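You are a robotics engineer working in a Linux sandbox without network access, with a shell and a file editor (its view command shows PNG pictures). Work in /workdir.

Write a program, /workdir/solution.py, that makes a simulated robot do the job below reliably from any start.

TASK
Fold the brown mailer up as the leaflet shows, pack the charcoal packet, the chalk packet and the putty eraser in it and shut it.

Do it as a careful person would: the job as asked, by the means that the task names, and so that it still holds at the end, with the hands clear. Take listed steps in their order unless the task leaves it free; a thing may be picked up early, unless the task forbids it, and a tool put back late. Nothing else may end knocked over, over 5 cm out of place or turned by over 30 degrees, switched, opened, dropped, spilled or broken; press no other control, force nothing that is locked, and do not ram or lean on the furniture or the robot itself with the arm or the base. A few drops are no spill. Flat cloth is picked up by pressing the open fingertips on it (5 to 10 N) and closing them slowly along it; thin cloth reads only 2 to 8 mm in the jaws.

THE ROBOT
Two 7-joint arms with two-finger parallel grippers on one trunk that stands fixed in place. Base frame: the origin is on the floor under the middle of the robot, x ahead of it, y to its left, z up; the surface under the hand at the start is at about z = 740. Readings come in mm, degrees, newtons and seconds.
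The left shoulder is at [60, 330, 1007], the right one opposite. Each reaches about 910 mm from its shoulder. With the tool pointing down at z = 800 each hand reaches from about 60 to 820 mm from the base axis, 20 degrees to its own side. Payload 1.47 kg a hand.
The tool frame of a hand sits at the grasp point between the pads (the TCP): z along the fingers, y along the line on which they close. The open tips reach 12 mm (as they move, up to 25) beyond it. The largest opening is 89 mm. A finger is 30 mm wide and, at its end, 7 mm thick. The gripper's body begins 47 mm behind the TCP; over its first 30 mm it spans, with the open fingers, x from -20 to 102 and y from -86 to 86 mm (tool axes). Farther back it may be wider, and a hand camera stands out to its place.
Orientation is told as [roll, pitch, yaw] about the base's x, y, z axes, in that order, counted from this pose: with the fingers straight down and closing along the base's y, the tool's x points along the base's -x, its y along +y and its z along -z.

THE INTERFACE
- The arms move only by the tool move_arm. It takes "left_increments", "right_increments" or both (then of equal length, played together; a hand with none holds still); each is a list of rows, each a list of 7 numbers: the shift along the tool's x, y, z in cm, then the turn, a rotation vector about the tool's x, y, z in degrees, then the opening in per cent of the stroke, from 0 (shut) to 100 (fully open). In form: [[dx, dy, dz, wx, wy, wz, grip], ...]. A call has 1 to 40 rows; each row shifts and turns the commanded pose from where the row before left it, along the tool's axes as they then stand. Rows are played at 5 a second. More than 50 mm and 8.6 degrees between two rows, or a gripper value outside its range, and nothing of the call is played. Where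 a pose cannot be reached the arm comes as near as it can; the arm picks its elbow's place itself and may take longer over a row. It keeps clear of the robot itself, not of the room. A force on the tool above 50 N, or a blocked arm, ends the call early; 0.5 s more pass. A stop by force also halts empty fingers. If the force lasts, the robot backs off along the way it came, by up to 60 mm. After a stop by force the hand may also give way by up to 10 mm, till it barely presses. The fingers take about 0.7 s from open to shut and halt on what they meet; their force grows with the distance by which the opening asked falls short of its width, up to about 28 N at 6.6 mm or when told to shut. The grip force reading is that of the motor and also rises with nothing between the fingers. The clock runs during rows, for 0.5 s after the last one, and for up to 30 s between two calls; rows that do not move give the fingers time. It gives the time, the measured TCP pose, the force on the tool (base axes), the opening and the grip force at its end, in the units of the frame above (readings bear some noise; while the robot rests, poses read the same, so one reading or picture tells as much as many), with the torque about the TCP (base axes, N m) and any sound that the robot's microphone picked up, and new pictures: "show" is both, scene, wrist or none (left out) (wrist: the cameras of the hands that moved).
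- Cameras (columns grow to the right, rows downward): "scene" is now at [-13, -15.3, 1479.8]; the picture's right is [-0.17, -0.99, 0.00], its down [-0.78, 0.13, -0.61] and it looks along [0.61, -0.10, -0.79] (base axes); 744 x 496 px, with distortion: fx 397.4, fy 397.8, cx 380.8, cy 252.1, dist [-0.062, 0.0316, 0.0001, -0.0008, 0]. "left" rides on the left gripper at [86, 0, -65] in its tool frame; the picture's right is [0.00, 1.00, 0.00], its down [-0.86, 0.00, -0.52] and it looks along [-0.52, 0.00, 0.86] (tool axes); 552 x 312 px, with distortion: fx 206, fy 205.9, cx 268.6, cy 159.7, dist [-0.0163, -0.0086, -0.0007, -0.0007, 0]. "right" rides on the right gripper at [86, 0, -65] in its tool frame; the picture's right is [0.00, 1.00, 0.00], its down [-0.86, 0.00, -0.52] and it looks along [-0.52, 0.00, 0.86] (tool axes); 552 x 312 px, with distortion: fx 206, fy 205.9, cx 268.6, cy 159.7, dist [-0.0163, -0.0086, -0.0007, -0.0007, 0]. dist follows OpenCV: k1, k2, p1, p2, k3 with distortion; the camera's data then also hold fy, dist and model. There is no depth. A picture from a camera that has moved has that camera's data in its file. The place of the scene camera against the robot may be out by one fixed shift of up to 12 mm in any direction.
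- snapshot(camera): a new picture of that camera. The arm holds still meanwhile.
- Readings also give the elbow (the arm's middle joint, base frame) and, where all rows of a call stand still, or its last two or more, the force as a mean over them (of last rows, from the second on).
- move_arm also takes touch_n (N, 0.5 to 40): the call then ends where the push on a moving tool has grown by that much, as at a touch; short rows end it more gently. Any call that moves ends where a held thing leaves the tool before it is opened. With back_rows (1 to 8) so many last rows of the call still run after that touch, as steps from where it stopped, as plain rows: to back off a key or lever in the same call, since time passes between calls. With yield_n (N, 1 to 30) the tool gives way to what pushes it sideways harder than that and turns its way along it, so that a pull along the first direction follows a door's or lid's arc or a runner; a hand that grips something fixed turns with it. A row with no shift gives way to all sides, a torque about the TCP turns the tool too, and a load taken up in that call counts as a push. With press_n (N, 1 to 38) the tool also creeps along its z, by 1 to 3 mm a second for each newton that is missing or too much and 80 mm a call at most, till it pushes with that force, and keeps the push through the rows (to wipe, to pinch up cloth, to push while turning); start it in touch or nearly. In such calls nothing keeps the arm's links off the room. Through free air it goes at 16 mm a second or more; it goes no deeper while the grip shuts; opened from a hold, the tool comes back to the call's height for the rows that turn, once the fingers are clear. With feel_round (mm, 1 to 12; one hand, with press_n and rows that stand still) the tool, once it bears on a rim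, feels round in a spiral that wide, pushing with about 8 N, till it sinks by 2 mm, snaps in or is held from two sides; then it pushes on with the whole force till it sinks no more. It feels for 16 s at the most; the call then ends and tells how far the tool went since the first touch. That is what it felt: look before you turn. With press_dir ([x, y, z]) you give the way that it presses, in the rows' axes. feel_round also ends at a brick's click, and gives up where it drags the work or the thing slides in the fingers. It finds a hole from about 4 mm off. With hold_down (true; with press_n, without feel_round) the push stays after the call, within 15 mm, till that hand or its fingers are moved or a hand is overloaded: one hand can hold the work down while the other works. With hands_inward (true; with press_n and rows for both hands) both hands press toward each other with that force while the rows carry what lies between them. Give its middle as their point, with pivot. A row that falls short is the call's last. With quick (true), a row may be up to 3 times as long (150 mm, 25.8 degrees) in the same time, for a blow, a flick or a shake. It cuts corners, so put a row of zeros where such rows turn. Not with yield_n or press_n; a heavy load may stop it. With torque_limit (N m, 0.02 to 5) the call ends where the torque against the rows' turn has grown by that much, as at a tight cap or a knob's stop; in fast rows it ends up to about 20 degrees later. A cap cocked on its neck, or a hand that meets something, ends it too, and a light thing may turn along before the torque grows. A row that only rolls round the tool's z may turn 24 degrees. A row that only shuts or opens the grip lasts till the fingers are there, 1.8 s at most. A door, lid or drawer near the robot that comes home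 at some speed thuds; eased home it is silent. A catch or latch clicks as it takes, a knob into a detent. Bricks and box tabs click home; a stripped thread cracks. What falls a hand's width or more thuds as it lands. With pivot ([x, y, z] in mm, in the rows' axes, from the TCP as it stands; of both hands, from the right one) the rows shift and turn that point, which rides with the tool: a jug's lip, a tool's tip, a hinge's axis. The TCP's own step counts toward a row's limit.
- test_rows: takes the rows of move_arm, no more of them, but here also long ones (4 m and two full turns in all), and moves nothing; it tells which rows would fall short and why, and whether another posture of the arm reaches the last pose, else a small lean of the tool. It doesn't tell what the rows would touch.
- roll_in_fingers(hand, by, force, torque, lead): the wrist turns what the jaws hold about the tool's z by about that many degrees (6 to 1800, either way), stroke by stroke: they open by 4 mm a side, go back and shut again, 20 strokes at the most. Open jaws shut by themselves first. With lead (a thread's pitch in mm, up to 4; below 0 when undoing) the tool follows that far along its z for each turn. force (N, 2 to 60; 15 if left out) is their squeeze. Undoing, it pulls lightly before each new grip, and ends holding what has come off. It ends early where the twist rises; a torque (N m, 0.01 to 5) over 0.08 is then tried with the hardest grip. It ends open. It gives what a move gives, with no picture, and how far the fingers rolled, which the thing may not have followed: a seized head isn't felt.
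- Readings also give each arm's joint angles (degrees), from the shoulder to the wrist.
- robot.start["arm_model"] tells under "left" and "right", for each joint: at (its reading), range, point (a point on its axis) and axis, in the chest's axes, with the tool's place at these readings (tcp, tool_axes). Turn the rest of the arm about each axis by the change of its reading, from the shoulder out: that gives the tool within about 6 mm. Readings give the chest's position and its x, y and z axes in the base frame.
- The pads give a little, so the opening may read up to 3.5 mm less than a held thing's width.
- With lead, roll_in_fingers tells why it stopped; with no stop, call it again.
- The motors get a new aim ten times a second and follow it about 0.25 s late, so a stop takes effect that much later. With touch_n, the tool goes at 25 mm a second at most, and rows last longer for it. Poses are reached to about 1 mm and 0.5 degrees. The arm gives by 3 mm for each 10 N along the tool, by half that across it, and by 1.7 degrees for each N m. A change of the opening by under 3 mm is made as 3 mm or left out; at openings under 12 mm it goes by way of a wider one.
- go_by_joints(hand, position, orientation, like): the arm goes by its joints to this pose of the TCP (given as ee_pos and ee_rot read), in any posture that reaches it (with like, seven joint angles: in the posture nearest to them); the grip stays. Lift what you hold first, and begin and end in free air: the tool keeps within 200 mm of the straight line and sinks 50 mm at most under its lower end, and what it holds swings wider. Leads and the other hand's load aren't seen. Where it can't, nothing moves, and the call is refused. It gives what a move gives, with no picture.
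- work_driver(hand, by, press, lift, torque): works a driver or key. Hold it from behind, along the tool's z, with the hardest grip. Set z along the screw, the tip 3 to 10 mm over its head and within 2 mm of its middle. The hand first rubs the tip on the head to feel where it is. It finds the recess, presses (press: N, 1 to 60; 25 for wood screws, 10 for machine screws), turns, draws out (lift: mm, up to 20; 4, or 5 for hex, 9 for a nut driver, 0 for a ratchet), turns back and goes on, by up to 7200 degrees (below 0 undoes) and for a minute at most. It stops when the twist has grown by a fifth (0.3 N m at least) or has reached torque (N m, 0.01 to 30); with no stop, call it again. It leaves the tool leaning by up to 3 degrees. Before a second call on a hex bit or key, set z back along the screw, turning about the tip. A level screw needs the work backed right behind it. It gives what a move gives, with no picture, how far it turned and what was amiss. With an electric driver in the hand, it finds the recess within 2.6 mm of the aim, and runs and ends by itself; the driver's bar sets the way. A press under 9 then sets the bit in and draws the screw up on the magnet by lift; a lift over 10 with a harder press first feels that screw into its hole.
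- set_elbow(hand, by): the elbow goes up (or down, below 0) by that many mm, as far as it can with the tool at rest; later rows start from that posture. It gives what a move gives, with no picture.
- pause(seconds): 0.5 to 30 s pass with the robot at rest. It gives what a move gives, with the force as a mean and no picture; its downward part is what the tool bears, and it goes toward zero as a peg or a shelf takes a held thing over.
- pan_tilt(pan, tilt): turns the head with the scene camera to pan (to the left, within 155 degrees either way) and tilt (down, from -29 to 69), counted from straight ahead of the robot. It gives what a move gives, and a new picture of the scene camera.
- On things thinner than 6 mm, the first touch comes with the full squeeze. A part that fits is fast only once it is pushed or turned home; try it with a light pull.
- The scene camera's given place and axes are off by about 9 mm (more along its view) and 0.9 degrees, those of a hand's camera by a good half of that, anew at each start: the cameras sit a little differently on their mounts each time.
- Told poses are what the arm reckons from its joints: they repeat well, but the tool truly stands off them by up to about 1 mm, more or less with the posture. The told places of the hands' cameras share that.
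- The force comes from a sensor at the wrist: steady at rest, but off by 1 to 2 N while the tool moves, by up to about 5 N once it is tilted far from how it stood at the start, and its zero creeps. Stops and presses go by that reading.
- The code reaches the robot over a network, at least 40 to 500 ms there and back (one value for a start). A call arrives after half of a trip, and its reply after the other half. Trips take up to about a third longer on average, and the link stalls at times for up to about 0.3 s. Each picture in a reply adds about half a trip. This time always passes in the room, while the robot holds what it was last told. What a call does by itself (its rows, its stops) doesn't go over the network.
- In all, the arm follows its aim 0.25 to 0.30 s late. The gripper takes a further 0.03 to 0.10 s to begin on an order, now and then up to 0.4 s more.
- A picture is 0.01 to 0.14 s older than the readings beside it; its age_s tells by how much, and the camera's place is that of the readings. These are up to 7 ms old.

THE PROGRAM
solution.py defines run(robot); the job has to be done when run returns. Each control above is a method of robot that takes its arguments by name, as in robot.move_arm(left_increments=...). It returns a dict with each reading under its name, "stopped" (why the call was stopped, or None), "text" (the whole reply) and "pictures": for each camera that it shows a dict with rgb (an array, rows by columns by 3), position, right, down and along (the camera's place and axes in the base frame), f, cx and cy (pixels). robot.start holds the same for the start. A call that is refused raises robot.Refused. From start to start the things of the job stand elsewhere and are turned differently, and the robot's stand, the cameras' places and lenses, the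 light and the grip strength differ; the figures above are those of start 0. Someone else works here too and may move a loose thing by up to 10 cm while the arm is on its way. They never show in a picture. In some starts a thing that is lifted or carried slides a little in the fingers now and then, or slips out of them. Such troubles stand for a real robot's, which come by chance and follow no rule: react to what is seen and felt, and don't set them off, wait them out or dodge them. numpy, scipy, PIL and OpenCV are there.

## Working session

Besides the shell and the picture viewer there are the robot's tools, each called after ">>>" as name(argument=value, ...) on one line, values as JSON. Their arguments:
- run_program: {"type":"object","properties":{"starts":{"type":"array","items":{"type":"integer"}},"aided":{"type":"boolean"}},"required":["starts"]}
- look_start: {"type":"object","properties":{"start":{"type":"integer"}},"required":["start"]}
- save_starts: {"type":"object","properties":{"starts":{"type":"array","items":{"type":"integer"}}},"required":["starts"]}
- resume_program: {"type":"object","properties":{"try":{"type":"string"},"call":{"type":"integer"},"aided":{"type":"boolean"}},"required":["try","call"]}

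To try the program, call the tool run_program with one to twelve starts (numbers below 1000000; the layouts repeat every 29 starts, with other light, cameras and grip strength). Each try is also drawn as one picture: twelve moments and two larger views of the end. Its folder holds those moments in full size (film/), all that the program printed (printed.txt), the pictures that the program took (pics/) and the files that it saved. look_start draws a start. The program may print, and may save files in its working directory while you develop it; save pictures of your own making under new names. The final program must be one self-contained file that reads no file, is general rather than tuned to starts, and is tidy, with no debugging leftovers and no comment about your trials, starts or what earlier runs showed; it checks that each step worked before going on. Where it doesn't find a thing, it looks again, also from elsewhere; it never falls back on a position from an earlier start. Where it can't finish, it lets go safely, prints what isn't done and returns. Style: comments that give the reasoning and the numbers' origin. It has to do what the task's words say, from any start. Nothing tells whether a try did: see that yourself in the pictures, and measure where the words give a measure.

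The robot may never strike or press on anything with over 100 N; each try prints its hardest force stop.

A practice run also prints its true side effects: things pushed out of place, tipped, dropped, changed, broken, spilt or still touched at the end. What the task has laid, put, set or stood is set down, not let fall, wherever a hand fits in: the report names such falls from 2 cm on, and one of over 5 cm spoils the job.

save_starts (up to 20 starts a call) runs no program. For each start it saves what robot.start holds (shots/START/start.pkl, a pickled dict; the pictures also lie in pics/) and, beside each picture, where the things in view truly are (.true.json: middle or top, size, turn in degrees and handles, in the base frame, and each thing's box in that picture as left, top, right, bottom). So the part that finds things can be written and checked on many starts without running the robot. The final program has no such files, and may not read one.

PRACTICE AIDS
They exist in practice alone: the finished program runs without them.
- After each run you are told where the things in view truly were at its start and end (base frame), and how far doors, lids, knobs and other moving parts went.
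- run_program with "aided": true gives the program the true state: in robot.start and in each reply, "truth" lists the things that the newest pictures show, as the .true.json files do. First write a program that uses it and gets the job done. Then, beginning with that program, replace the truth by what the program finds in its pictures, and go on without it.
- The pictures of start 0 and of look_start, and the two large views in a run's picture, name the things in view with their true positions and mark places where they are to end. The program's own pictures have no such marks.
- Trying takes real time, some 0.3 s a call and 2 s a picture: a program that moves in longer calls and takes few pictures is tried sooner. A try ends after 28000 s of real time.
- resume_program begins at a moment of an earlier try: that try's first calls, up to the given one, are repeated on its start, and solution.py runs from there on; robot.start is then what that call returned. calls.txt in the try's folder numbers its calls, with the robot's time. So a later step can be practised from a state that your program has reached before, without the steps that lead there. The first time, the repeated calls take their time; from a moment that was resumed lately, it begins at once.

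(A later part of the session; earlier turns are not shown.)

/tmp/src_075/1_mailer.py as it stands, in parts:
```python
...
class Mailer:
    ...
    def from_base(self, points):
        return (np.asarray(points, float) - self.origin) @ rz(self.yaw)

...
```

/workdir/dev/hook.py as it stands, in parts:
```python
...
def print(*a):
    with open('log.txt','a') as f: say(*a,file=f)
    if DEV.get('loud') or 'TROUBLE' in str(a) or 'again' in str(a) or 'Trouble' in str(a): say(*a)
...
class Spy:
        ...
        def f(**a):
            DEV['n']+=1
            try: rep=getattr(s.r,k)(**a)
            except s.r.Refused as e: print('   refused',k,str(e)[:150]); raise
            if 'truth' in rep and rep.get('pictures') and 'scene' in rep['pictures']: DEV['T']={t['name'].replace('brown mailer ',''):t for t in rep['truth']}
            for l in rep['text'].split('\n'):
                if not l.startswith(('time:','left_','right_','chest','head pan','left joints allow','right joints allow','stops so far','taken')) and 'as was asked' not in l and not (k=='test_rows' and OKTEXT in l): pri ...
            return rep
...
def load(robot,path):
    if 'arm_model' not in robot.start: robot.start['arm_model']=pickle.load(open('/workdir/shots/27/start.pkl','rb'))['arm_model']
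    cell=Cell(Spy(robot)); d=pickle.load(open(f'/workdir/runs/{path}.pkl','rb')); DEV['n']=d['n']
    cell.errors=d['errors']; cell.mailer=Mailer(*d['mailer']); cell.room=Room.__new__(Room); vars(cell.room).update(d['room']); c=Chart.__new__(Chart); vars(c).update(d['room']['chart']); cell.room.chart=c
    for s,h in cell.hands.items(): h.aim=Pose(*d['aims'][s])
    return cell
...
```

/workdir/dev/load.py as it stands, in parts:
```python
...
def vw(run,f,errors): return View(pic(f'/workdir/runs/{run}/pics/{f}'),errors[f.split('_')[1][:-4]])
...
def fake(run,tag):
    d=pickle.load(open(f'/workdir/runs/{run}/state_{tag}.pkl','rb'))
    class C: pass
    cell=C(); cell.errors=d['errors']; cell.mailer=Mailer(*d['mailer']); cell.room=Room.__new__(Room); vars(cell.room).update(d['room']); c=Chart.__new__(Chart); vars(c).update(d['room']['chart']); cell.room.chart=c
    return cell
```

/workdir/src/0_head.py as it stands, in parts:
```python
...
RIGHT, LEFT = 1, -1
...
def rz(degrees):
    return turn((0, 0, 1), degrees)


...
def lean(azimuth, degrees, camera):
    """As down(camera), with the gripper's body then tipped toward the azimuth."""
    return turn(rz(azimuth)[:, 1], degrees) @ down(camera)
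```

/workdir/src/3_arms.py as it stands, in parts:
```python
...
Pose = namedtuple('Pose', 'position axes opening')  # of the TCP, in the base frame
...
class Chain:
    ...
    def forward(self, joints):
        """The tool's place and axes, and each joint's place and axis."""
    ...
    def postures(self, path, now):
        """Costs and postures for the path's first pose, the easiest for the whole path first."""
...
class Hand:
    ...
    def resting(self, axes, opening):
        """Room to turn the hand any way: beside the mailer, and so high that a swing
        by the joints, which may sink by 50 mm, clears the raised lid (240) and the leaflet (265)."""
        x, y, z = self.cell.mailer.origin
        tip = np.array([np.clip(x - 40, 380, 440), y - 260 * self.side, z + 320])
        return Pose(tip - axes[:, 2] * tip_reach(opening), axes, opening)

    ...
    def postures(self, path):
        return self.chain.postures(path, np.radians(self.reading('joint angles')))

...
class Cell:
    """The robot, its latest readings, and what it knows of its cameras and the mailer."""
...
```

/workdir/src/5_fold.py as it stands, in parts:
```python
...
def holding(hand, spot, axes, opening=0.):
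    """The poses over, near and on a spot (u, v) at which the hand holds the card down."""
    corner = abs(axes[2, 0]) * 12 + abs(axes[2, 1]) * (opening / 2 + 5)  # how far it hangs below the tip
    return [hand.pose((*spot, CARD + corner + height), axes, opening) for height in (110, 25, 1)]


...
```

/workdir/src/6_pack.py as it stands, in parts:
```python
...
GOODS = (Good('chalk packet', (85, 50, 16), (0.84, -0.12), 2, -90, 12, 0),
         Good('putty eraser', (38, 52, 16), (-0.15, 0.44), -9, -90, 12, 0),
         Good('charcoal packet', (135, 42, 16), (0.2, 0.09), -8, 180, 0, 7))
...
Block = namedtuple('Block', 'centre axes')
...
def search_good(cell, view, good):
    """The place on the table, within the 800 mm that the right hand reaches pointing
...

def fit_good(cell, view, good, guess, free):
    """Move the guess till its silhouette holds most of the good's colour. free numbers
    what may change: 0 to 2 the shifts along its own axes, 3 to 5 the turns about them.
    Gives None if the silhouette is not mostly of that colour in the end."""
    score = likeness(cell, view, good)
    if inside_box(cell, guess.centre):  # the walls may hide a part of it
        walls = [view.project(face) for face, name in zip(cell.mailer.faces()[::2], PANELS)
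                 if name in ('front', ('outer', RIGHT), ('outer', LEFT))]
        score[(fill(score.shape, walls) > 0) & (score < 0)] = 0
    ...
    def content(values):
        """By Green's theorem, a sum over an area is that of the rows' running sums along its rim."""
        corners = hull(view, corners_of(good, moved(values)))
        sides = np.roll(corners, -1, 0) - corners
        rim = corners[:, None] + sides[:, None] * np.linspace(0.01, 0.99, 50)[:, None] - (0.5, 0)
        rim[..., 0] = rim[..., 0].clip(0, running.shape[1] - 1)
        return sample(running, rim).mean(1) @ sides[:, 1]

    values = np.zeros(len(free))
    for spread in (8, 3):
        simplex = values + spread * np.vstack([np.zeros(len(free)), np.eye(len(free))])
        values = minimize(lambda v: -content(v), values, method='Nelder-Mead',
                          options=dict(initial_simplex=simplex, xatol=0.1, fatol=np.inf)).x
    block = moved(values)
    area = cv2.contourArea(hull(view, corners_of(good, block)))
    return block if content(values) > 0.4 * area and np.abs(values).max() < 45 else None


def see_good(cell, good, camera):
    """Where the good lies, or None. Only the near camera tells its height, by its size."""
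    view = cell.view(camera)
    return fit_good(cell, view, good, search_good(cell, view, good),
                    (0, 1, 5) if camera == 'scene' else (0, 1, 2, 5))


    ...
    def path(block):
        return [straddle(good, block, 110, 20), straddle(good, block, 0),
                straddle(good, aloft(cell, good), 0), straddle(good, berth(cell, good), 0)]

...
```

View /workdir/runs/077_start17/film.png

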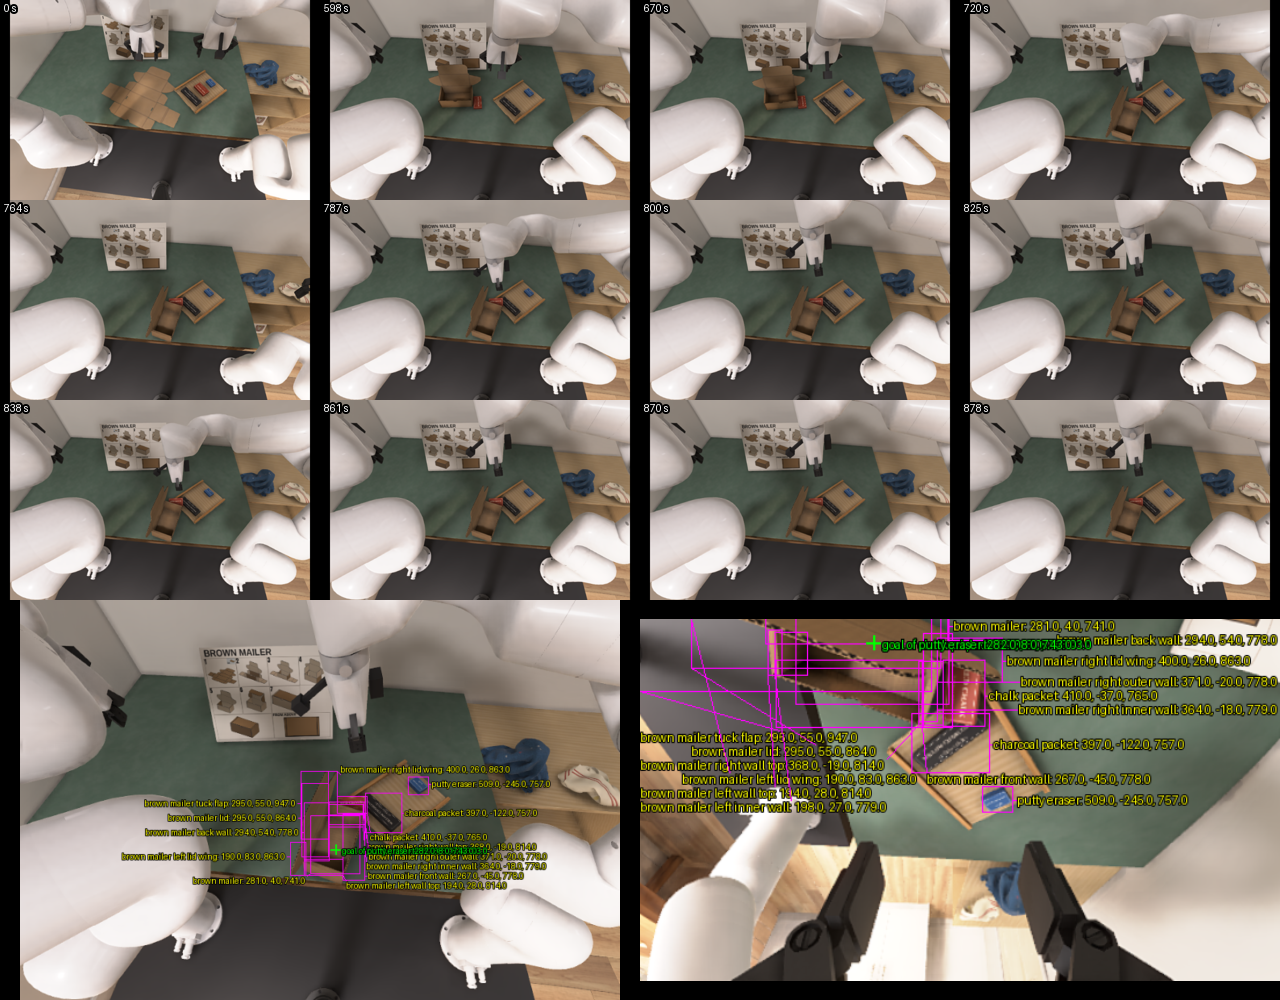

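```bash
cd /workdir && cat dev/model.py | head -90; cat runs/077_start17/printed.txt | tail -5
```

```text
import numpy as np,cv2
exec(open('/workdir/dev/lib0.py').read().split('PIV=')[0])
def mirror(p): return [(-u,v) for u,v in p][::-1]
def rect(u0,u1,v0,v1): return [(u0,v0),(u1,v0),(u1,v1),(u0,v1)]
EAR=[(89.9,54.8),(138,54.8),(138,107),(114,122.6),(89.9,122.6)]
WING=[(82,128.8),(103,132.7),(118,141),(133,154),(147,171),(147,196),(82,217)]
PAN={'base':(None,None,None,rect(-93.2,93.2,-51.5,51.5)),
 'F':('base',(0,-51.5),(-1,0,0),rect(-89.9,89.9,-124.3,-51.5)),'B':('base',(0,51.5),(1,0,0),rect(-89.9,89.9,51.5,124.5)),
 'Lid':('B',(0,124.5),(1,0,0),rect(-82,82,124.5,224)),'Tuck':('Lid',(0,224),(1,0,0),[(-78,224),(78,224),(78,276),(64,291),(-64,291),(-78,276)])}
for n,s in(('R',1),('L',-1)):
    m=(lambda p:p) if s>0 else mirror; ax=(0,-s,0)
    PAN[n+'Be']=('B',(s*89.9,0),ax,m(EAR)); PAN[n+'Fe']=('F',(s*89.9,0),ax,m([(u,-v) for u,v in EAR][::-1])); PAN[n+'W']=('Lid',(s*82,0),ax,m(WING))
    PAN[n+'O']=('base',(s*93.2,0),ax,m(rect(93.2,166.3,-53.2,53.2))); PAN[n+'T']=(n+'O',(s*166.3,0),ax,m(rect(166.3,173,-49.7,49.7)))
    PAN[n+'I']=(n+'T',(s*173,0),ax,m([(173,-49.7),(244.7,-46),(244.7,46),(173,49.7)]))
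def frames(A):
    fr={}
    for k,(par,h,ax,poly) in PAN.items():
        if par is None: fr[k]=(np.eye(3),np.zeros(3)); continue
        R,t=fr[par]; Q=Rax(ax,A.get(k,0)); h=np.array([*h,1.5]); fr[k]=(R@Q,t+R@(h-Q@h))
    return fr
def on(A,k,u,v,w=1.5): R,t=frames(A)[k]; return R@np.array([u,v,w])+t
def hexa(c,step=3.):
    c=np.array(c,float).reshape(2,2,2,3); n=[int(np.ceil(np.linalg.norm(np.diff(c,axis=i),axis=-1).max()/step))+1 for i in range(3)]
    g=np.stack(np.meshgrid(*[np.linspace(0,1,k) for k in n],indexing='ij'),-1).reshape(-1,3); g=g[((g==0)|(g==1)).any(1)]
    W=[np.stack([1-g[:,i],g[:,i]],1) for i in range(3)]
    return np.einsum('ni,nj,nk,ijkl->nl',*W,c)
def box(x0,x1,y0,y1,z0,z1,step=3.): return hexa([(x,y,z) for x in(x0,x1) for y in(y0,y1) for z in(z0,z1)],step)
def bar(p,q,r,x,step=4.):
    p=np.array(p,float);q=np.array(q,float);d=(q-p)/np.linalg.norm(q-p);n=np.array([-d[1],d[0]])*r
    return hexa([(xx,*(e+s*n)) for xx in(-x,x) for e in(p-d*r*.5,q+d*r*.5) for s in(-1,1)],step)
_H={}
def hand(w):
    w=round(w)
    if w in _H: return _H[w]
    g=w/2; tz=tipz(w); a=np.arcsin((g-9)/55); F={}
    piv=np.array([35+55*np.sin(a),-90.9+55*np.cos(a)]); b=a+np.radians(26); el=np.array([35+47*np.sin(b),-90.9+47*np.cos(b)+0]); el=np.array([np.interp(w,[0,35,60,89],[44,58,67,76]),np.interp(w,[0,35,60,89],[-39,-45,-52,-62])])
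    pad=np.vstack([box(-15,15,g,g+6,tz-39,tz-4,2.5),box(-12,12,g,g+5,tz-4,tz,2)]); rib=box(-8,8,g+6,g+12,tz-39,tz-10)
    link=np.vstack([bar((g+9,tz-43),piv,6,8),bar(piv,el,5.5,7),bar(el,(35,-85),5.5,7),bar((g+8,tz-43),(20,-76),6,13)])
    fl=np.array([1,-1,1])
    F['pad+'],F['pad-'],F['rib+'],F['rib-']=pad,pad*fl,rib,rib*fl; F['link']=np.vstack([link,link*fl])
    F['body']=np.vstack([hexa([(s*x,t*y,z) for s in(-1,1) for t in(-1,1) for x,y,z in((23,48,-45),(36,44,-150))],6),box(-55,-33,-16,16,-115,-78,5)])
    th=np.linspace(0,2*np.pi,40); F['wrist']=np.array([(45*np.cos(t),45*np.sin(t),z) for t in th for z in np.arange(-150,-270,-10)])
    Q=Ry(-31); F['cam']=np.vstack([box(-13,13,-13,13,-13,13,4)@Q.T+[88,0,-78],hexa([(x+dx,y,z+dz) for x,z in((36,-112),(80,-85)) for y in(-6,6) for dx,dz in((-2,4),(2,-4))],5)])
    _H[w]=F; return F
def pdist(P,poly):
    poly=np.array(poly,float); E=np.roll(poly,-1,0)-poly; D=P[:,None,:2]-poly
    t=np.clip((D*E).sum(-1)/(E*E).sum(-1),0,1); d=np.linalg.norm(D-t[...,None]*E,axis=-1).min(1)
    ins=((E[:,0]*D[...,1]-E[:,1]*D[...,0])>=0).all(1); h=np.abs(P[:,2]-1.5)-1.5
    return np.where(ins,np.maximum(h,-d),np.hypot(d,np.maximum(h,0)))
def cloud(tip,R,w,off=(0,0,0)):
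    p=np.array(tip,float)-R@(np.array(off)+[0,0,tipz(w)]); return {k:v@R.T+p for k,v in hand(w).items()}
def clear(A,C,lim=25):
    fr=frames(A); out={}
    for part,P in C.items():
        if P[:,2].min()<lim: out[part,'table']=P[:,2].min()
        for k,(R,t) in fr.items():
            L=(P-t)@R; q=np.array(PAN[k][3]); m=(np.abs(L[:,2]-1.5)<lim)&(L[:,:2]>q.min(0)-lim).all(1)&(L[:,:2]<q.max(0)+lim).all(1)
            if m.any():
                d=pdist(L[m],PAN[k][3]).min()
                if d<lim: out[part,k]=d
    return out
def hh(C1,C2):
    from scipy.spatial import cKDTree
    return cKDTree(np.vstack(list(C1.values()))).query(np.vstack(list(C2.values())))[0].min()
def show(c,lim=12): return ' '.join(f'{a}/{b}:{d:.0f}' for (a,b),d in sorted(c.items(),key=lambda x:x[1]) if d<lim)
def lean(az,deg,cam):
    "hand leaning toward azimuth az (its body on that side), camera side toward cam before leaning"
    a=np.radians(az); return Rax([-np.sin(a),np.cos(a),0],deg)@down(cam)
def draw(A,Cs,views=((0,0),(90,0),(0,90)),s=1.1,size=(400,330),c=(0,20,110)):
    ims=[]
    for az,el in views:
        V=Rx(el)@Rz(-az); im=np.full((size[1],size[0],3),255,np.uint8); f=lambda P:((((np.array(P)-c)@V.T)[:,[0,2]]*[s,-s])+np.array(size)/2).astype(np.int32)
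        for C,col in zip(Cs,((255,150,150),(150,200,150))):
            for x,y in f(np.vstack(list(C.values()))):
                if 0<=x<size[0] and 0<=y<size[1]: im[y,x]=col if 0 else np.array(col)*.7
        for k,(R,t) in frames(A).items(): cv2.polylines(im,[f(np.c_[PAN[k][3],np.full(len(PAN[k][3]),1.5)]@R.T+t)],True,(0,90,200),1,cv2.LINE_AA)
        ims.append(im)
    return np.hstack(ims)
def pushed(A,k,C,a0=0,parts=('pad+','pad-','rib+','rib-','link')):
    "smallest angle from a0 up at which panel k is free of the fingers, having been swept by them"
    P=np.vstack([C[p] for p in parts]); last=None
    for a in np.arange(a0,181,2):
        R,t=frames({**A,k:a})[k]; L=(P-t)@R; m=np.abs(L[:,2]-1.5)<2.5
        hit=m.any() and pdist(L[m],PAN[k][3]).min()<.5
        if hit: last=a
        elif last is not None: return a
    return None
The chalk packet: it has moved. Trying again.
The chalk packet: it has moved. Trying again.
[667] TROUBLE it is not in its place in the box @ pack_good:1462 r[254.8 -65.2 320.3]F[ 0.7 -0.3 -1.1] l[265.  -12.3 319.6]F[-0.   0.1  0. ] B90 F90 Ro90 Rt93 Ri86 Lo90 Lt92 d[ 215.  -171.8] 68.9
Trouble with packing the chalk packet: it is not in its place in the box.
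GAVE UP chalk
```

```bash
cd /workdir && for r in runs/07[4-7]_*; do f=$r/log.txt; [ -f $f ] || f=$r/printed.txt; if grep -q "slipped" $f; then echo "--- $r"; grep -B5 -A4 "slipped" $f | cut -c1-170; fi; done | head -120
```

```text
--- runs/076_start17
[331] fit putty (0, 1, 2, 5) err[ 2.  -0.8 -1.3] -0.2 pitch0.0/0 [481.9  36.8  15.7]
[335] grip r 49 -> 51.7 6N
[339] look n250 s0.38  | F90 Ro90 Rt85 Ri95 Rbe90 Lo90 Lt89 Li90 d[0.3 0.3] 0.4
   >340 move heard: thud
   >340 move stopped in row 8 (right hand): the held thing left the tool; the commanded pose is now the measured one
The putty eraser: it has slipped out of the fingers. Trying again.
[346] fit putty (0, 1, 5) err[-5.7  0.2  9. ] -0.4 pitch0.0/0 [182.9 -43.   17. ]
[352] fit putty (0, 1, 2, 5) err[-6.   0.4 14. ] -0.2 pitch0.0/0 [182.7 -43.3  22. ]
[355] fit putty (0, 1, 2, 5) err[-4.2  0.2  8. ] -0.1 pitch0.0/0 [183.  -41.5  16. ]
[358] fit putty (0, 1, 2, 5) err[-2.   0.6  2.8] -0.5 pitch0.0/0 [182.9 -39.3  10.8]
--- runs/077_start10
[293] fit chalk (0, 1, 2, 5) err[-2.   2.2  8.5] -0.5 pitch0.0/0 [457.5 137.5  25.5]
[296] fit chalk (0, 1, 2, 5) err[-1.5  1.9  6.4] -0.2 pitch0.0/0 [457.9 137.9  23.4]
[299] fit chalk (0, 1, 2, 5) err[-0.4  0.3  1.4] -0.2 pitch0.0/0 [459.5 139.   18.4]
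[303] grip r 47 -> 50.0 19N
   >304 move stopped in row 11 (right hand): the held thing left the tool; the commanded pose is now the measured one
The chalk packet: it has slipped out of the fingers. Trying again.
[310] fit chalk (0, 1, 5) err[ 0.2  2.2 -4. ] -1.1 pitch0.0/16 [356.6  61.3  17. ]
[316] fit chalk (0, 1, 2, 5) err[-2.9  1.8  9.8] 1.2 pitch0.0/16 [356.9  58.1  30.8]
[319] fit chalk (0, 1, 2, 5) err[-3.   1.6  7.3] 1.1 pitch0.0/16 [357.1  58.   28.3]
[322] fit chalk (0, 1, 2, 5) err[-3.4  2.2  4.4] 0.3 pitch0.0/16 [356.5  57.7  25.4]
--- runs/077_start17
[299] fit chalk (0, 1, 2, 5) err[-0.2 -0.7 -0.3] 0.1 pitch0.0/0 [423.  -15.   16.7]
[303] grip r 47 -> 50.2 19N
[307] look n330 s0.38  | B89 F89 Ro90 Rt82 Ri97 Li88 d[-0.2  0.5] -0.4
   >308 move heard: thud
   >308 move stopped in row 10 (right hand): the held thing left the tool; the commanded pose is now the measured one
The chalk packet: it has slipped out of the fingers. Trying again.
[314] fit chalk (0, 1, 5) err[-5.5 -0.3  9. ] 0.2 pitch0.0/0 [133.4 -42.1  17. ]
[320] fit chalk (0, 1, 2, 5) err[-1.8  0.1  5.2] -0.3 pitch0.0/0 [133.4 -38.4  13.2]
[323] fit chalk (0, 1, 2, 5) err[-1.3  0.7  2.8] -0.1 pitch0.0/0 [132.9 -37.9  10.8]
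[326] fit chalk (0, 1, 2, 5) err[-1.3  1.8 -0.5] -0.0 pitch0.0/0 [131.8 -37.8   7.5]
--- runs/077_start3
[327] fit putty (0, 1, 2, 5) err[ 0.6 -1.1 -1.2] 0.7 pitch0.0/0 [356.   31.7  15.8]
[330] fit putty (0, 1, 2, 5) err[ 1.  -0.7 -1.4] 1.4 pitch0.0/0 [355.6  32.1  15.6]
[333] fit putty (0, 1, 2, 5) err[ 1.5 -1.  -1.4] 0.4 pitch0.0/0 [355.9  32.6  15.6]
[337] grip r 49 -> 51.7 6N
   >338 move stopped in row 8 (right hand): the held thing left the tool; the commanded pose is now the measured one
The putty eraser: it has slipped out of the fingers. Trying again.
[344] fit putty (0, 1, 5) err[-3.4  2.1  4. ] 7.9 pitch0.0/13 [292.2  -6.8  17. ]
[350] fit putty (0, 1, 2, 5) err[-2.5 -0.2  6. ] 1.5 pitch0.0/13 [294.5  -6.   19. ]
[353] fit putty (0, 1, 2, 5) err[-2.4  0.6  4.8] 1.3 pitch0.0/13 [293.7  -5.9  17.8]
[356] fit putty (0, 1, 2, 5) err[-2.4 -2.  10.3] -89.6 pitch0.0/13 [296.3  -6.   23.3]
```

```bash
cd /workdir && cat > /tmp/sw.py <<'E'
exec(open('/workdir/dev/load.py').read())
class Rb: start=pickle.load(open('/workdir/shots/27/start.pkl','rb'))
def mk(run,tag):
    cell=Cell(Rb()); f=fake(run,tag); cell.mailer,cell.room,cell.errors=f.mailer,f.room,f.errors
    d=pickle.load(open(f'/workdir/runs/{run}/state_{tag}.pkl','rb'))
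    for s,h in cell.hands.items(): h.aim=Pose(*d['aims'][s])
    return cell
if __name__=='__main__':
    cell=mk('077_start17','front'); h=cell.hands[RIGHT]; path=holding(h,(190,3),lean(0,20,0),60); path=[h.resting(path[0].axes,60),*path]
    dq=np.array([-234.2,-10.5,254.2,-7.1,-48.1,3.6,38.])
    print(cell.mailer.origin,h.aim.position)
    for c,b in h.postures(path)[:4]:
        a=b-dq; print(round(c,1),b,a,h.chain.forward(np.radians(a))[0])
    b=h.postures(path)[0][1]; a=b-dq
    for t in np.linspace(0,1,11):
        p,R,J,_=h.chain.forward(np.radians(a+t*(b-a))); print(cell.mailer.from_base(p),R[:,2],cell.mailer.from_base(J[3]),cell.mailer.from_base(J[5]))
E
python3 /tmp/sw.py
```

```text
[350.8 220.2 740. ] [ 370.7  -41.4 1082.5]
1.5 [-75.   37.8 124.9 119.9 -16.8  69.7 137.3] [ 159.2   48.3 -129.3  127.    31.3   66.1   99.3] [ 367.3  -40.6 1083.4]
2.4 [-85.2  30.5 130.3 120.4  -7.6  67.8 129.7] [ 149.    41.  -123.9  127.5   40.5   64.2   91.7] [ 405.3  -47.2 1038.4]
2.8 [-60.3  53.5 121.5 118.4 -33.9  77.4 151. ] [ 173.9   64.  -132.7  125.5   14.2   73.8  113. ] [ 270.7  -42.4 1155.9]
5.9 [-50.8  65.9 123.1 117.  -45.5  86.3 160.1] [ 183.4   76.4 -131.1  124.1    2.6   82.7  122.1] [ 181.3  -61.7 1193.2]
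[260.1 -25.5 343.4] [ 0.4  0.1 -0.9] [ 363.1 -524.7  486.6] [ 270.  -190.6  541.7]
[308.3   2.4 215.9] [ 0.2 -0.3 -0.9] [ 300.4 -456.9  475. ] [ 239.1 -113.3  436.2]
[369.8 -11.7  94.8] [-0.  -0.5 -0.9] [ 272.  -374.4  462.1] [252.1 -53.5 320.8]
[409.8 -65.1  -1.7] [-0.3 -0.6 -0.7] [ 277.9 -292.5  451.2] [280.8 -29.  219.1]
[ 405.5 -132.1  -60.7] [-0.5 -0.6 -0.6] [ 312.8 -222.9  445. ] [298.  -31.  151.2]
[ 358.8 -179.3  -75.3] [-0.7 -0.4 -0.6] [ 369.  -173.6  445.3] [295.3 -36.6 130.4]
[ 293.1 -184.3  -45.1] [-0.7 -0.3 -0.6] [ 438.2 -149.5  452.4] [285.9 -28.  160.2]
[ 239.5 -147.4   23.9] [-0.7 -0.1 -0.7] [ 511.1 -153.6  465.5] [291.2  -6.9 234.4]
[219.7 -89.  121.1] [-0.6  0.1 -0.8] [ 577.4 -186.1  482.5] [322.    6.7 338. ]
[235.1 -37.4 231.8] [-0.4  0.3 -0.9] [ 626.  -243.3  500.5] [368.6  -9.6 451.1]
[268.5 -12.8 339.7] [-0.1  0.3 -0.9] [ 647.3 -316.3  516.8] [405.3 -64.4 552.5]
```

```bash
cd /workdir && ls runs/077_start3/pics | grep right.png | tr '\n' ' ' | cut -c1-1500; echo; grep -n "fit putty" runs/077_start3/log.txt | head -12 | cut -c1-120; grep -c . runs/077_start3/calls.txt; sed -n 344,358p runs/077_start3/calls.txt
```

```text
000_right.png 010_right.png 016_right.png 023_right.png 036_right.png 044_right.png 052_right.png 068_right.png 081_right.png 095_right.png 106_right.png 109_right.png 126_right.png 138_right.png 141_right.png 155_right.png 162_right.png 172_right.png 182_right.png 191_right.png 197_right.png 206_right.png 216_right.png 225_right.png 231_right.png 237_right.png 246_right.png 252_right.png 261_right.png 269_right.png 287_right.png 298_right.png 318_right.png 321_right.png 324_right.png 332_right.png 335_right.png 341_right.png 351_right.png 354_right.png 357_right.png 374_right.png 377_right.png 380_right.png 398_right.png 401_right.png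 404_right.png 420_right.png 423_right.png 426_right.png 442_right.png 445_right.png 448_right.png 464_right.png 467_right.png 470_right.png 486_right.png 489_right.png 492_right.png 508_right.png 511_right.png 514_right.png 531_right.png 534_right.png 537_right.png 553_right.png 556_right.png 559_right.png 577_right.png 580_right.png 583_right.png 599_right.png 602_right.png 605_right.png 621_right.png 624_right.png 627_right.png 635_right.png 638_right.png 644_right.png 650_right.png 656_right.png 659_right.png 662_right.png 673_right.png 676_right.png 679_right.png 687_right.png 690_right.png 696_right.png 705_right.png 730_right.png 738_right.png 760_right.png 768_right.png 790_right.png 798_right.png 810_right.png 818_right.png 828_right.png 

67:[321] fit putty (0, 1, 5) err[1.2 1.4 0. ] 1.0 pitch0.0/0 [353.5  32.4  17. ]
68:[327] fit putty (0, 1, 2, 5) err[ 0.6 -1.1 -1.2] 0.7 pitch0.0/0 [356.   31.7  15.8]
69:[330] fit putty (0, 1, 2, 5) err[ 1.  -0.7 -1.4] 1.4 pitch0.0/0 [355.6  32.1  15.6]
70:[333] fit putty (0, 1, 2, 5) err[ 1.5 -1.  -1.4] 0.4 pitch0.0/0 [355.9  32.6  15.6]
74:[344] fit putty (0, 1, 5) err[-3.4  2.1  4. ] 7.9 pitch0.0/13 [292.2  -6.8  17. ]
75:[350] fit putty (0, 1, 2, 5) err[-2.5 -0.2  6. ] 1.5 pitch0.0/13 [294.5  -6.   19. ]
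76:[353] fit putty (0, 1, 2, 5) err[-2.4  0.6  4.8] 1.3 pitch0.0/13 [293.7  -5.9  17.8]
77:[356] fit putty (0, 1, 2, 5) err[-2.4 -2.  10.3] -89.6 pitch0.0/13 [296.3  -6.   23.3]
79:[368] fit putty (0, 1, 5) err[-3.4  2.4  4. ] 9.2 pitch0.0/13 [291.9  -6.8  17. ]
80:[374] fit putty (0, 1, 2, 5) err[-3.   0.6  6.4] 2.5 pitch0.0/13 [293.7  -6.5  19.4]
81:[377] fit putty (0, 1, 2, 5) err[-2.3  0.8  4.1] 3.1 pitch0.0/13 [293.6  -5.8  17.1]
82:[380] fit putty (0, 1, 2, 5) err[-5.2 -1.3 14. ] -87.8 pitch0.0/13 [295.5  -8.7  27. ]
805
344 606.5 s snapshot
345 608.2 s move_arm
346 609.3 s go_by_joints
347 609.3 s test_rows
348 611.0 s move_arm
349 611.0 s snapshot
350 611.3 s snapshot
351 612.4 s move_arm
352 612.4 s snapshot
353 612.6 s snapshot
354 613.9 s move_arm
355 614.0 s snapshot
356 614.2 s snapshot
357 617.8 s move_arm
358 620.7 s move_arm
```

```bash
cd /workdir && ls runs/077_start17/pics | grep right.png | tr '\n' ' ' | cut -c400-900; python3 - <<'E'
import cv2,numpy as np,glob
def g(r,n): return cv2.imread(f'/workdir/runs/{r}/pics/{n}_right.png')
import os
a=[g('077_start3',n) for n in (351,354,357)]
L=sorted(f[:3] for f in os.listdir('/workdir/runs/077_start17/pics') if f.endswith('right.png'))
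b=[g('077_start17',n) for n in [x for x in L if int(x)>315][:3]]
b[1]=g('077_start17',[x for x in L if int(x)>492][0])
cv2.imwrite('/tmp/a.png',np.vstack([np.hstack(a),np.hstack(b)]))
E
```

```text
ht.png 267_right.png 285_right.png 296_right.png 316_right.png 319_right.png 322_right.png 330_right.png 343_right.png 346_right.png 349_right.png 367_right.png 370_right.png 373_right.png 387_right.png 390_right.png 393_right.png 407_right.png 410_right.png 413_right.png 429_right.png 432_right.png 435_right.png 449_right.png 452_right.png 455_right.png 469_right.png 472_right.png 475_right.png 490_right.png 493_right.png 496_right.png 508_right.png 518_right.png 532_right.png 543_right.png 554_
```

View /tmp/a.png

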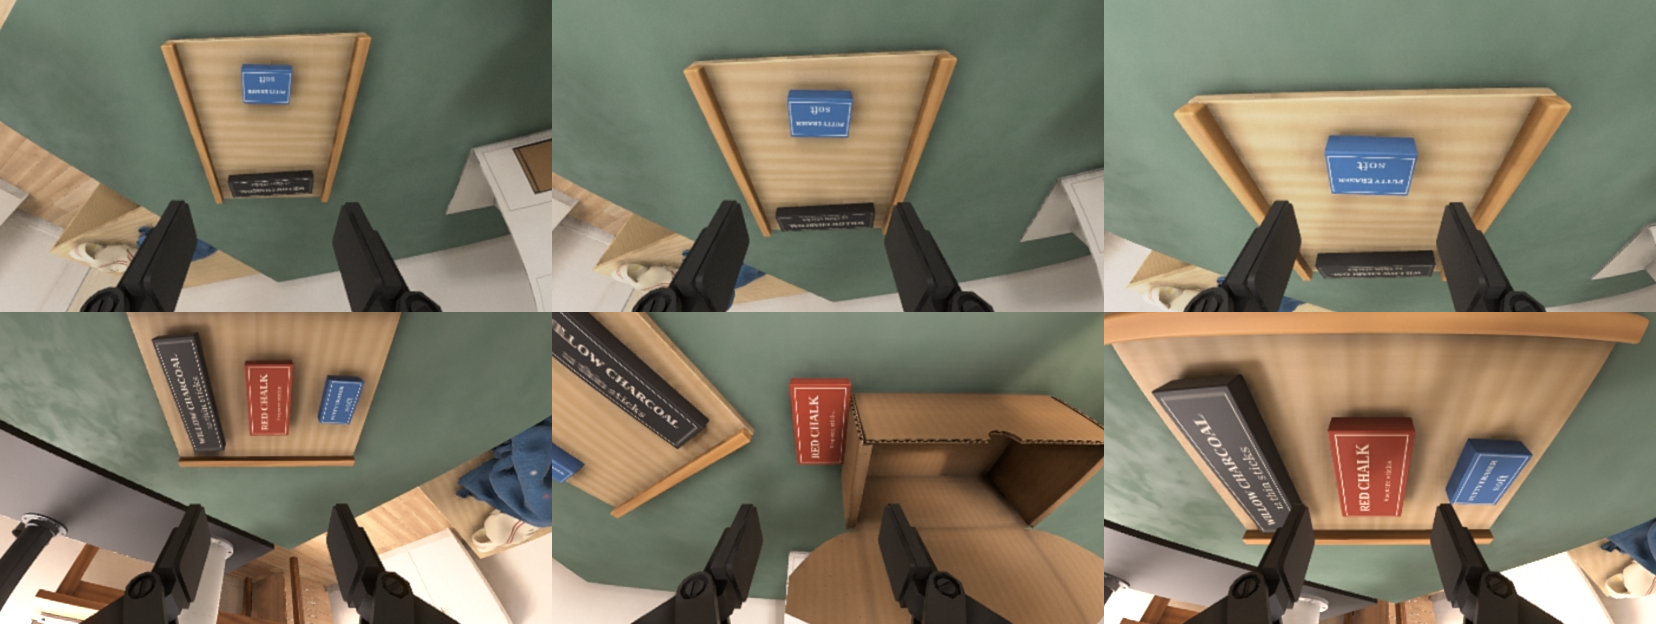

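```bash
cd /workdir && python3 - <<'E'
import cv2,numpy as np,glob
def g(r,n): return cv2.imread(f'/workdir/runs/{r}/pics/{n}_right.png')
a=[g('077_start3',n) for n in (374,377,380)]
b=[g('077_start17',n) for n in (518,532,554)]
cv2.imwrite('/tmp/a.png',np.vstack([np.hstack(a),np.hstack(b)]))
E
```

```text
(no output)
```

View /tmp/a.png

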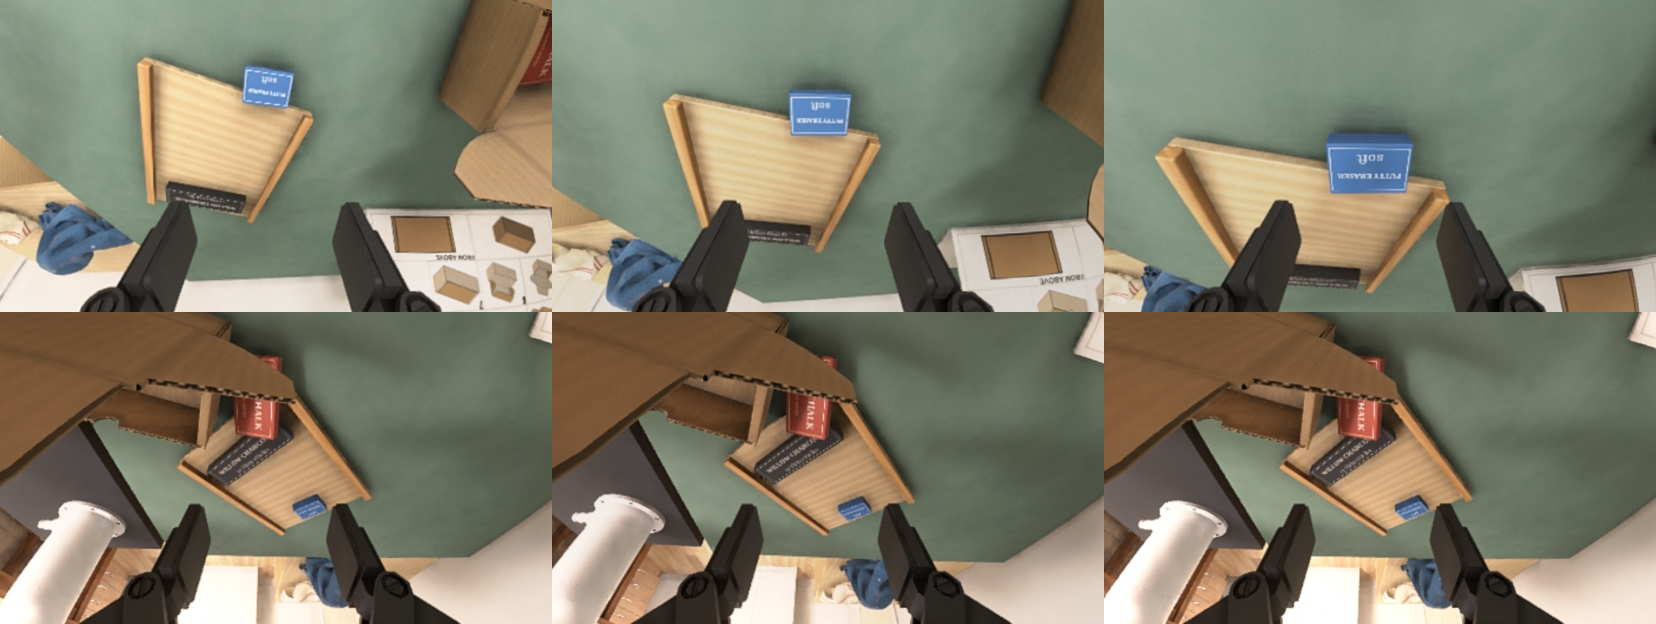

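```bash
cd /workdir && cat > /tmp/f.py <<'E'
exec(open('/workdir/dev/load.py').read())
import time
src=open('/workdir/src/6_pack.py').read()
i=src.index('def fit_good'); j=src.index('def see_good')
exec(src[i:j].replace("return block if content(values) > 0.4 * area and np.abs(values).max() < 45 else None","return block,content(values),area"))
def show(cell,b,c,a):
    return f"{cell.mailer.from_base(b.centre)} yaw{np.degrees(np.arctan2(b.axes[1,0],b.axes[0,0]))%180:.0f} tilt{np.degrees(np.arccos(b.axes[2,2])):.0f} c{c:.0f}/{a:.0f}"
for run,good,ns in (('077_start3',GOODS[1],(351,354,357,374,377,380,398,401,404)),):
    cell=fake(run,'left'); cell.hands={}
    for n in ns:
        v=vw(run,f'{n}_right.png',cell.errors); g=search_good(cell,v,good)
        for free in ((0,1,2,5),(0,1,2,3,4,5)):
            t=time.time(); print(n,len(free),*[show(cell,*fit_good(cell,v,good,Block(g.centre,g.axes@rz(a)),free)) for a in (0,90)],f'{time.time()-t:.1f}s',sep=' | ')
E
python3 /tmp/f.py; grep -n "fit chalk" runs/077_start10/log.txt | head -0; ls runs/077_start10/pics | grep right.png | tr '\n' ' ' | cut -c400-700
```

```text
351 | 4 | [360.6  30.7  15.8] yaw148 tilt0 c1888/1966 | [360.5  30.6  16. ] yaw148 tilt0 c1888/1970 | 0.1s
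351 | 6 | [360.6  30.5  16.1] yaw148 tilt2 c1888/1971 | [350.3  16.4  61.9] yaw58 tilt46 c1856/1939 | 0.1s
354 | 4 | [360.2  31.   15.6] yaw148 tilt0 c2860/2963 | [360.3  31.1  15.5] yaw148 tilt0 c2861/2956 | 0.1s
354 | 6 | [360.4  31.1  15.4] yaw148 tilt2 c2863/2962 | [351.9  17.1  47.1] yaw57 tilt39 c2787/2898 | 0.1s
357 | 4 | [360.6  31.6  15.5] yaw147 tilt0 c4933/5078 | [360.6  31.6  15.5] yaw147 tilt0 c4933/5075 | 0.1s
357 | 6 | [360.5  31.4  15.7] yaw147 tilt1 c4942/5070 | [352.2  20.3  32.6] yaw59 tilt27 c4735/4964 | 0.1s
374 | 4 | [299.4  -7.5  19. ] yaw164 tilt0 c1897/1999 | [300.6  -0.8   4.9] yaw40 tilt0 c1269/1754 | 0.1s
374 | 6 | [299.3  -8.4  20.1] yaw162 tilt14 c1895/1993 | [295.3 -25.8  66.2] yaw74 tilt47 c1879/1963 | 0.1s
377 | 4 | [298.7  -7.4  17.8] yaw163 tilt0 c2828/2954 | [301.1  -0.7   6.4] yaw44 tilt0 c1910/2528 | 0.1s
377 | 6 | [299.   -7.   16.7] yaw163 tilt2 c2827/2916 | [292.9 -22.4  49.5] yaw74 tilt39 c2767/2884 | 0.1s
380 | 4 | [301.6  -7.8  23.6] yaw73 tilt0 c3419/5071 | [299.   -6.9  15.1] yaw163 tilt0 c4813/5001 | 0.0s
380 | 6 | [295.8 -20.6  33.3] yaw70 tilt25 c4826/5135 | [299.3  -6.4  14.6] yaw163 tilt11 c5007/5165 | 0.1s
398 | 4 | [298.6  -8.   19.4] yaw163 tilt0 c1889/1986 | [298.7  -7.9  19.1] yaw163 tilt0 c1889/1982 | 0.1s
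398 | 6 | [298.5  -8.   19.1] yaw164 tilt3 c1889/1982 | [293.7 -26.5  68.3] yaw75 tilt48 c1866/1968 | 0.1s
401 | 4 | [298.5  -7.4  17.1] yaw164 tilt0 c2802/2908 | [309.    2.3   3.7] yaw74 tilt0 c1689/2263 | 0.1s
401 | 6 | [298.9  -7.3  16.7] yaw163 tilt3 c2800/2902 | [292.2 -23.   50.1] yaw74 tilt39 c2743/2878 | 0.1s
404 | 4 | [299.8 -10.   27. ] yaw73 tilt0 c3421/5429 | [299.1  -7.1  15. ] yaw163 tilt0 c4797/4986 | 0.0s
404 | 6 | [295.1 -19.3  32.1] yaw74 tilt24 c4836/5025 | [299.2  -6.5  14.3] yaw163 tilt11 c5005/5145 | 0.1s
ht.png 268_right.png 286_right.png 297_right.png 317_right.png 320_right.png 323_right.png 340_right.png 343_right.png 346_right.png 354_right.png 357_right.png 363_right.png 373_right.png 376_right.png 379_right.png 387_right.png 390_right.png 396_right.png 406_right.png 409_right.png 412_right.png 
```

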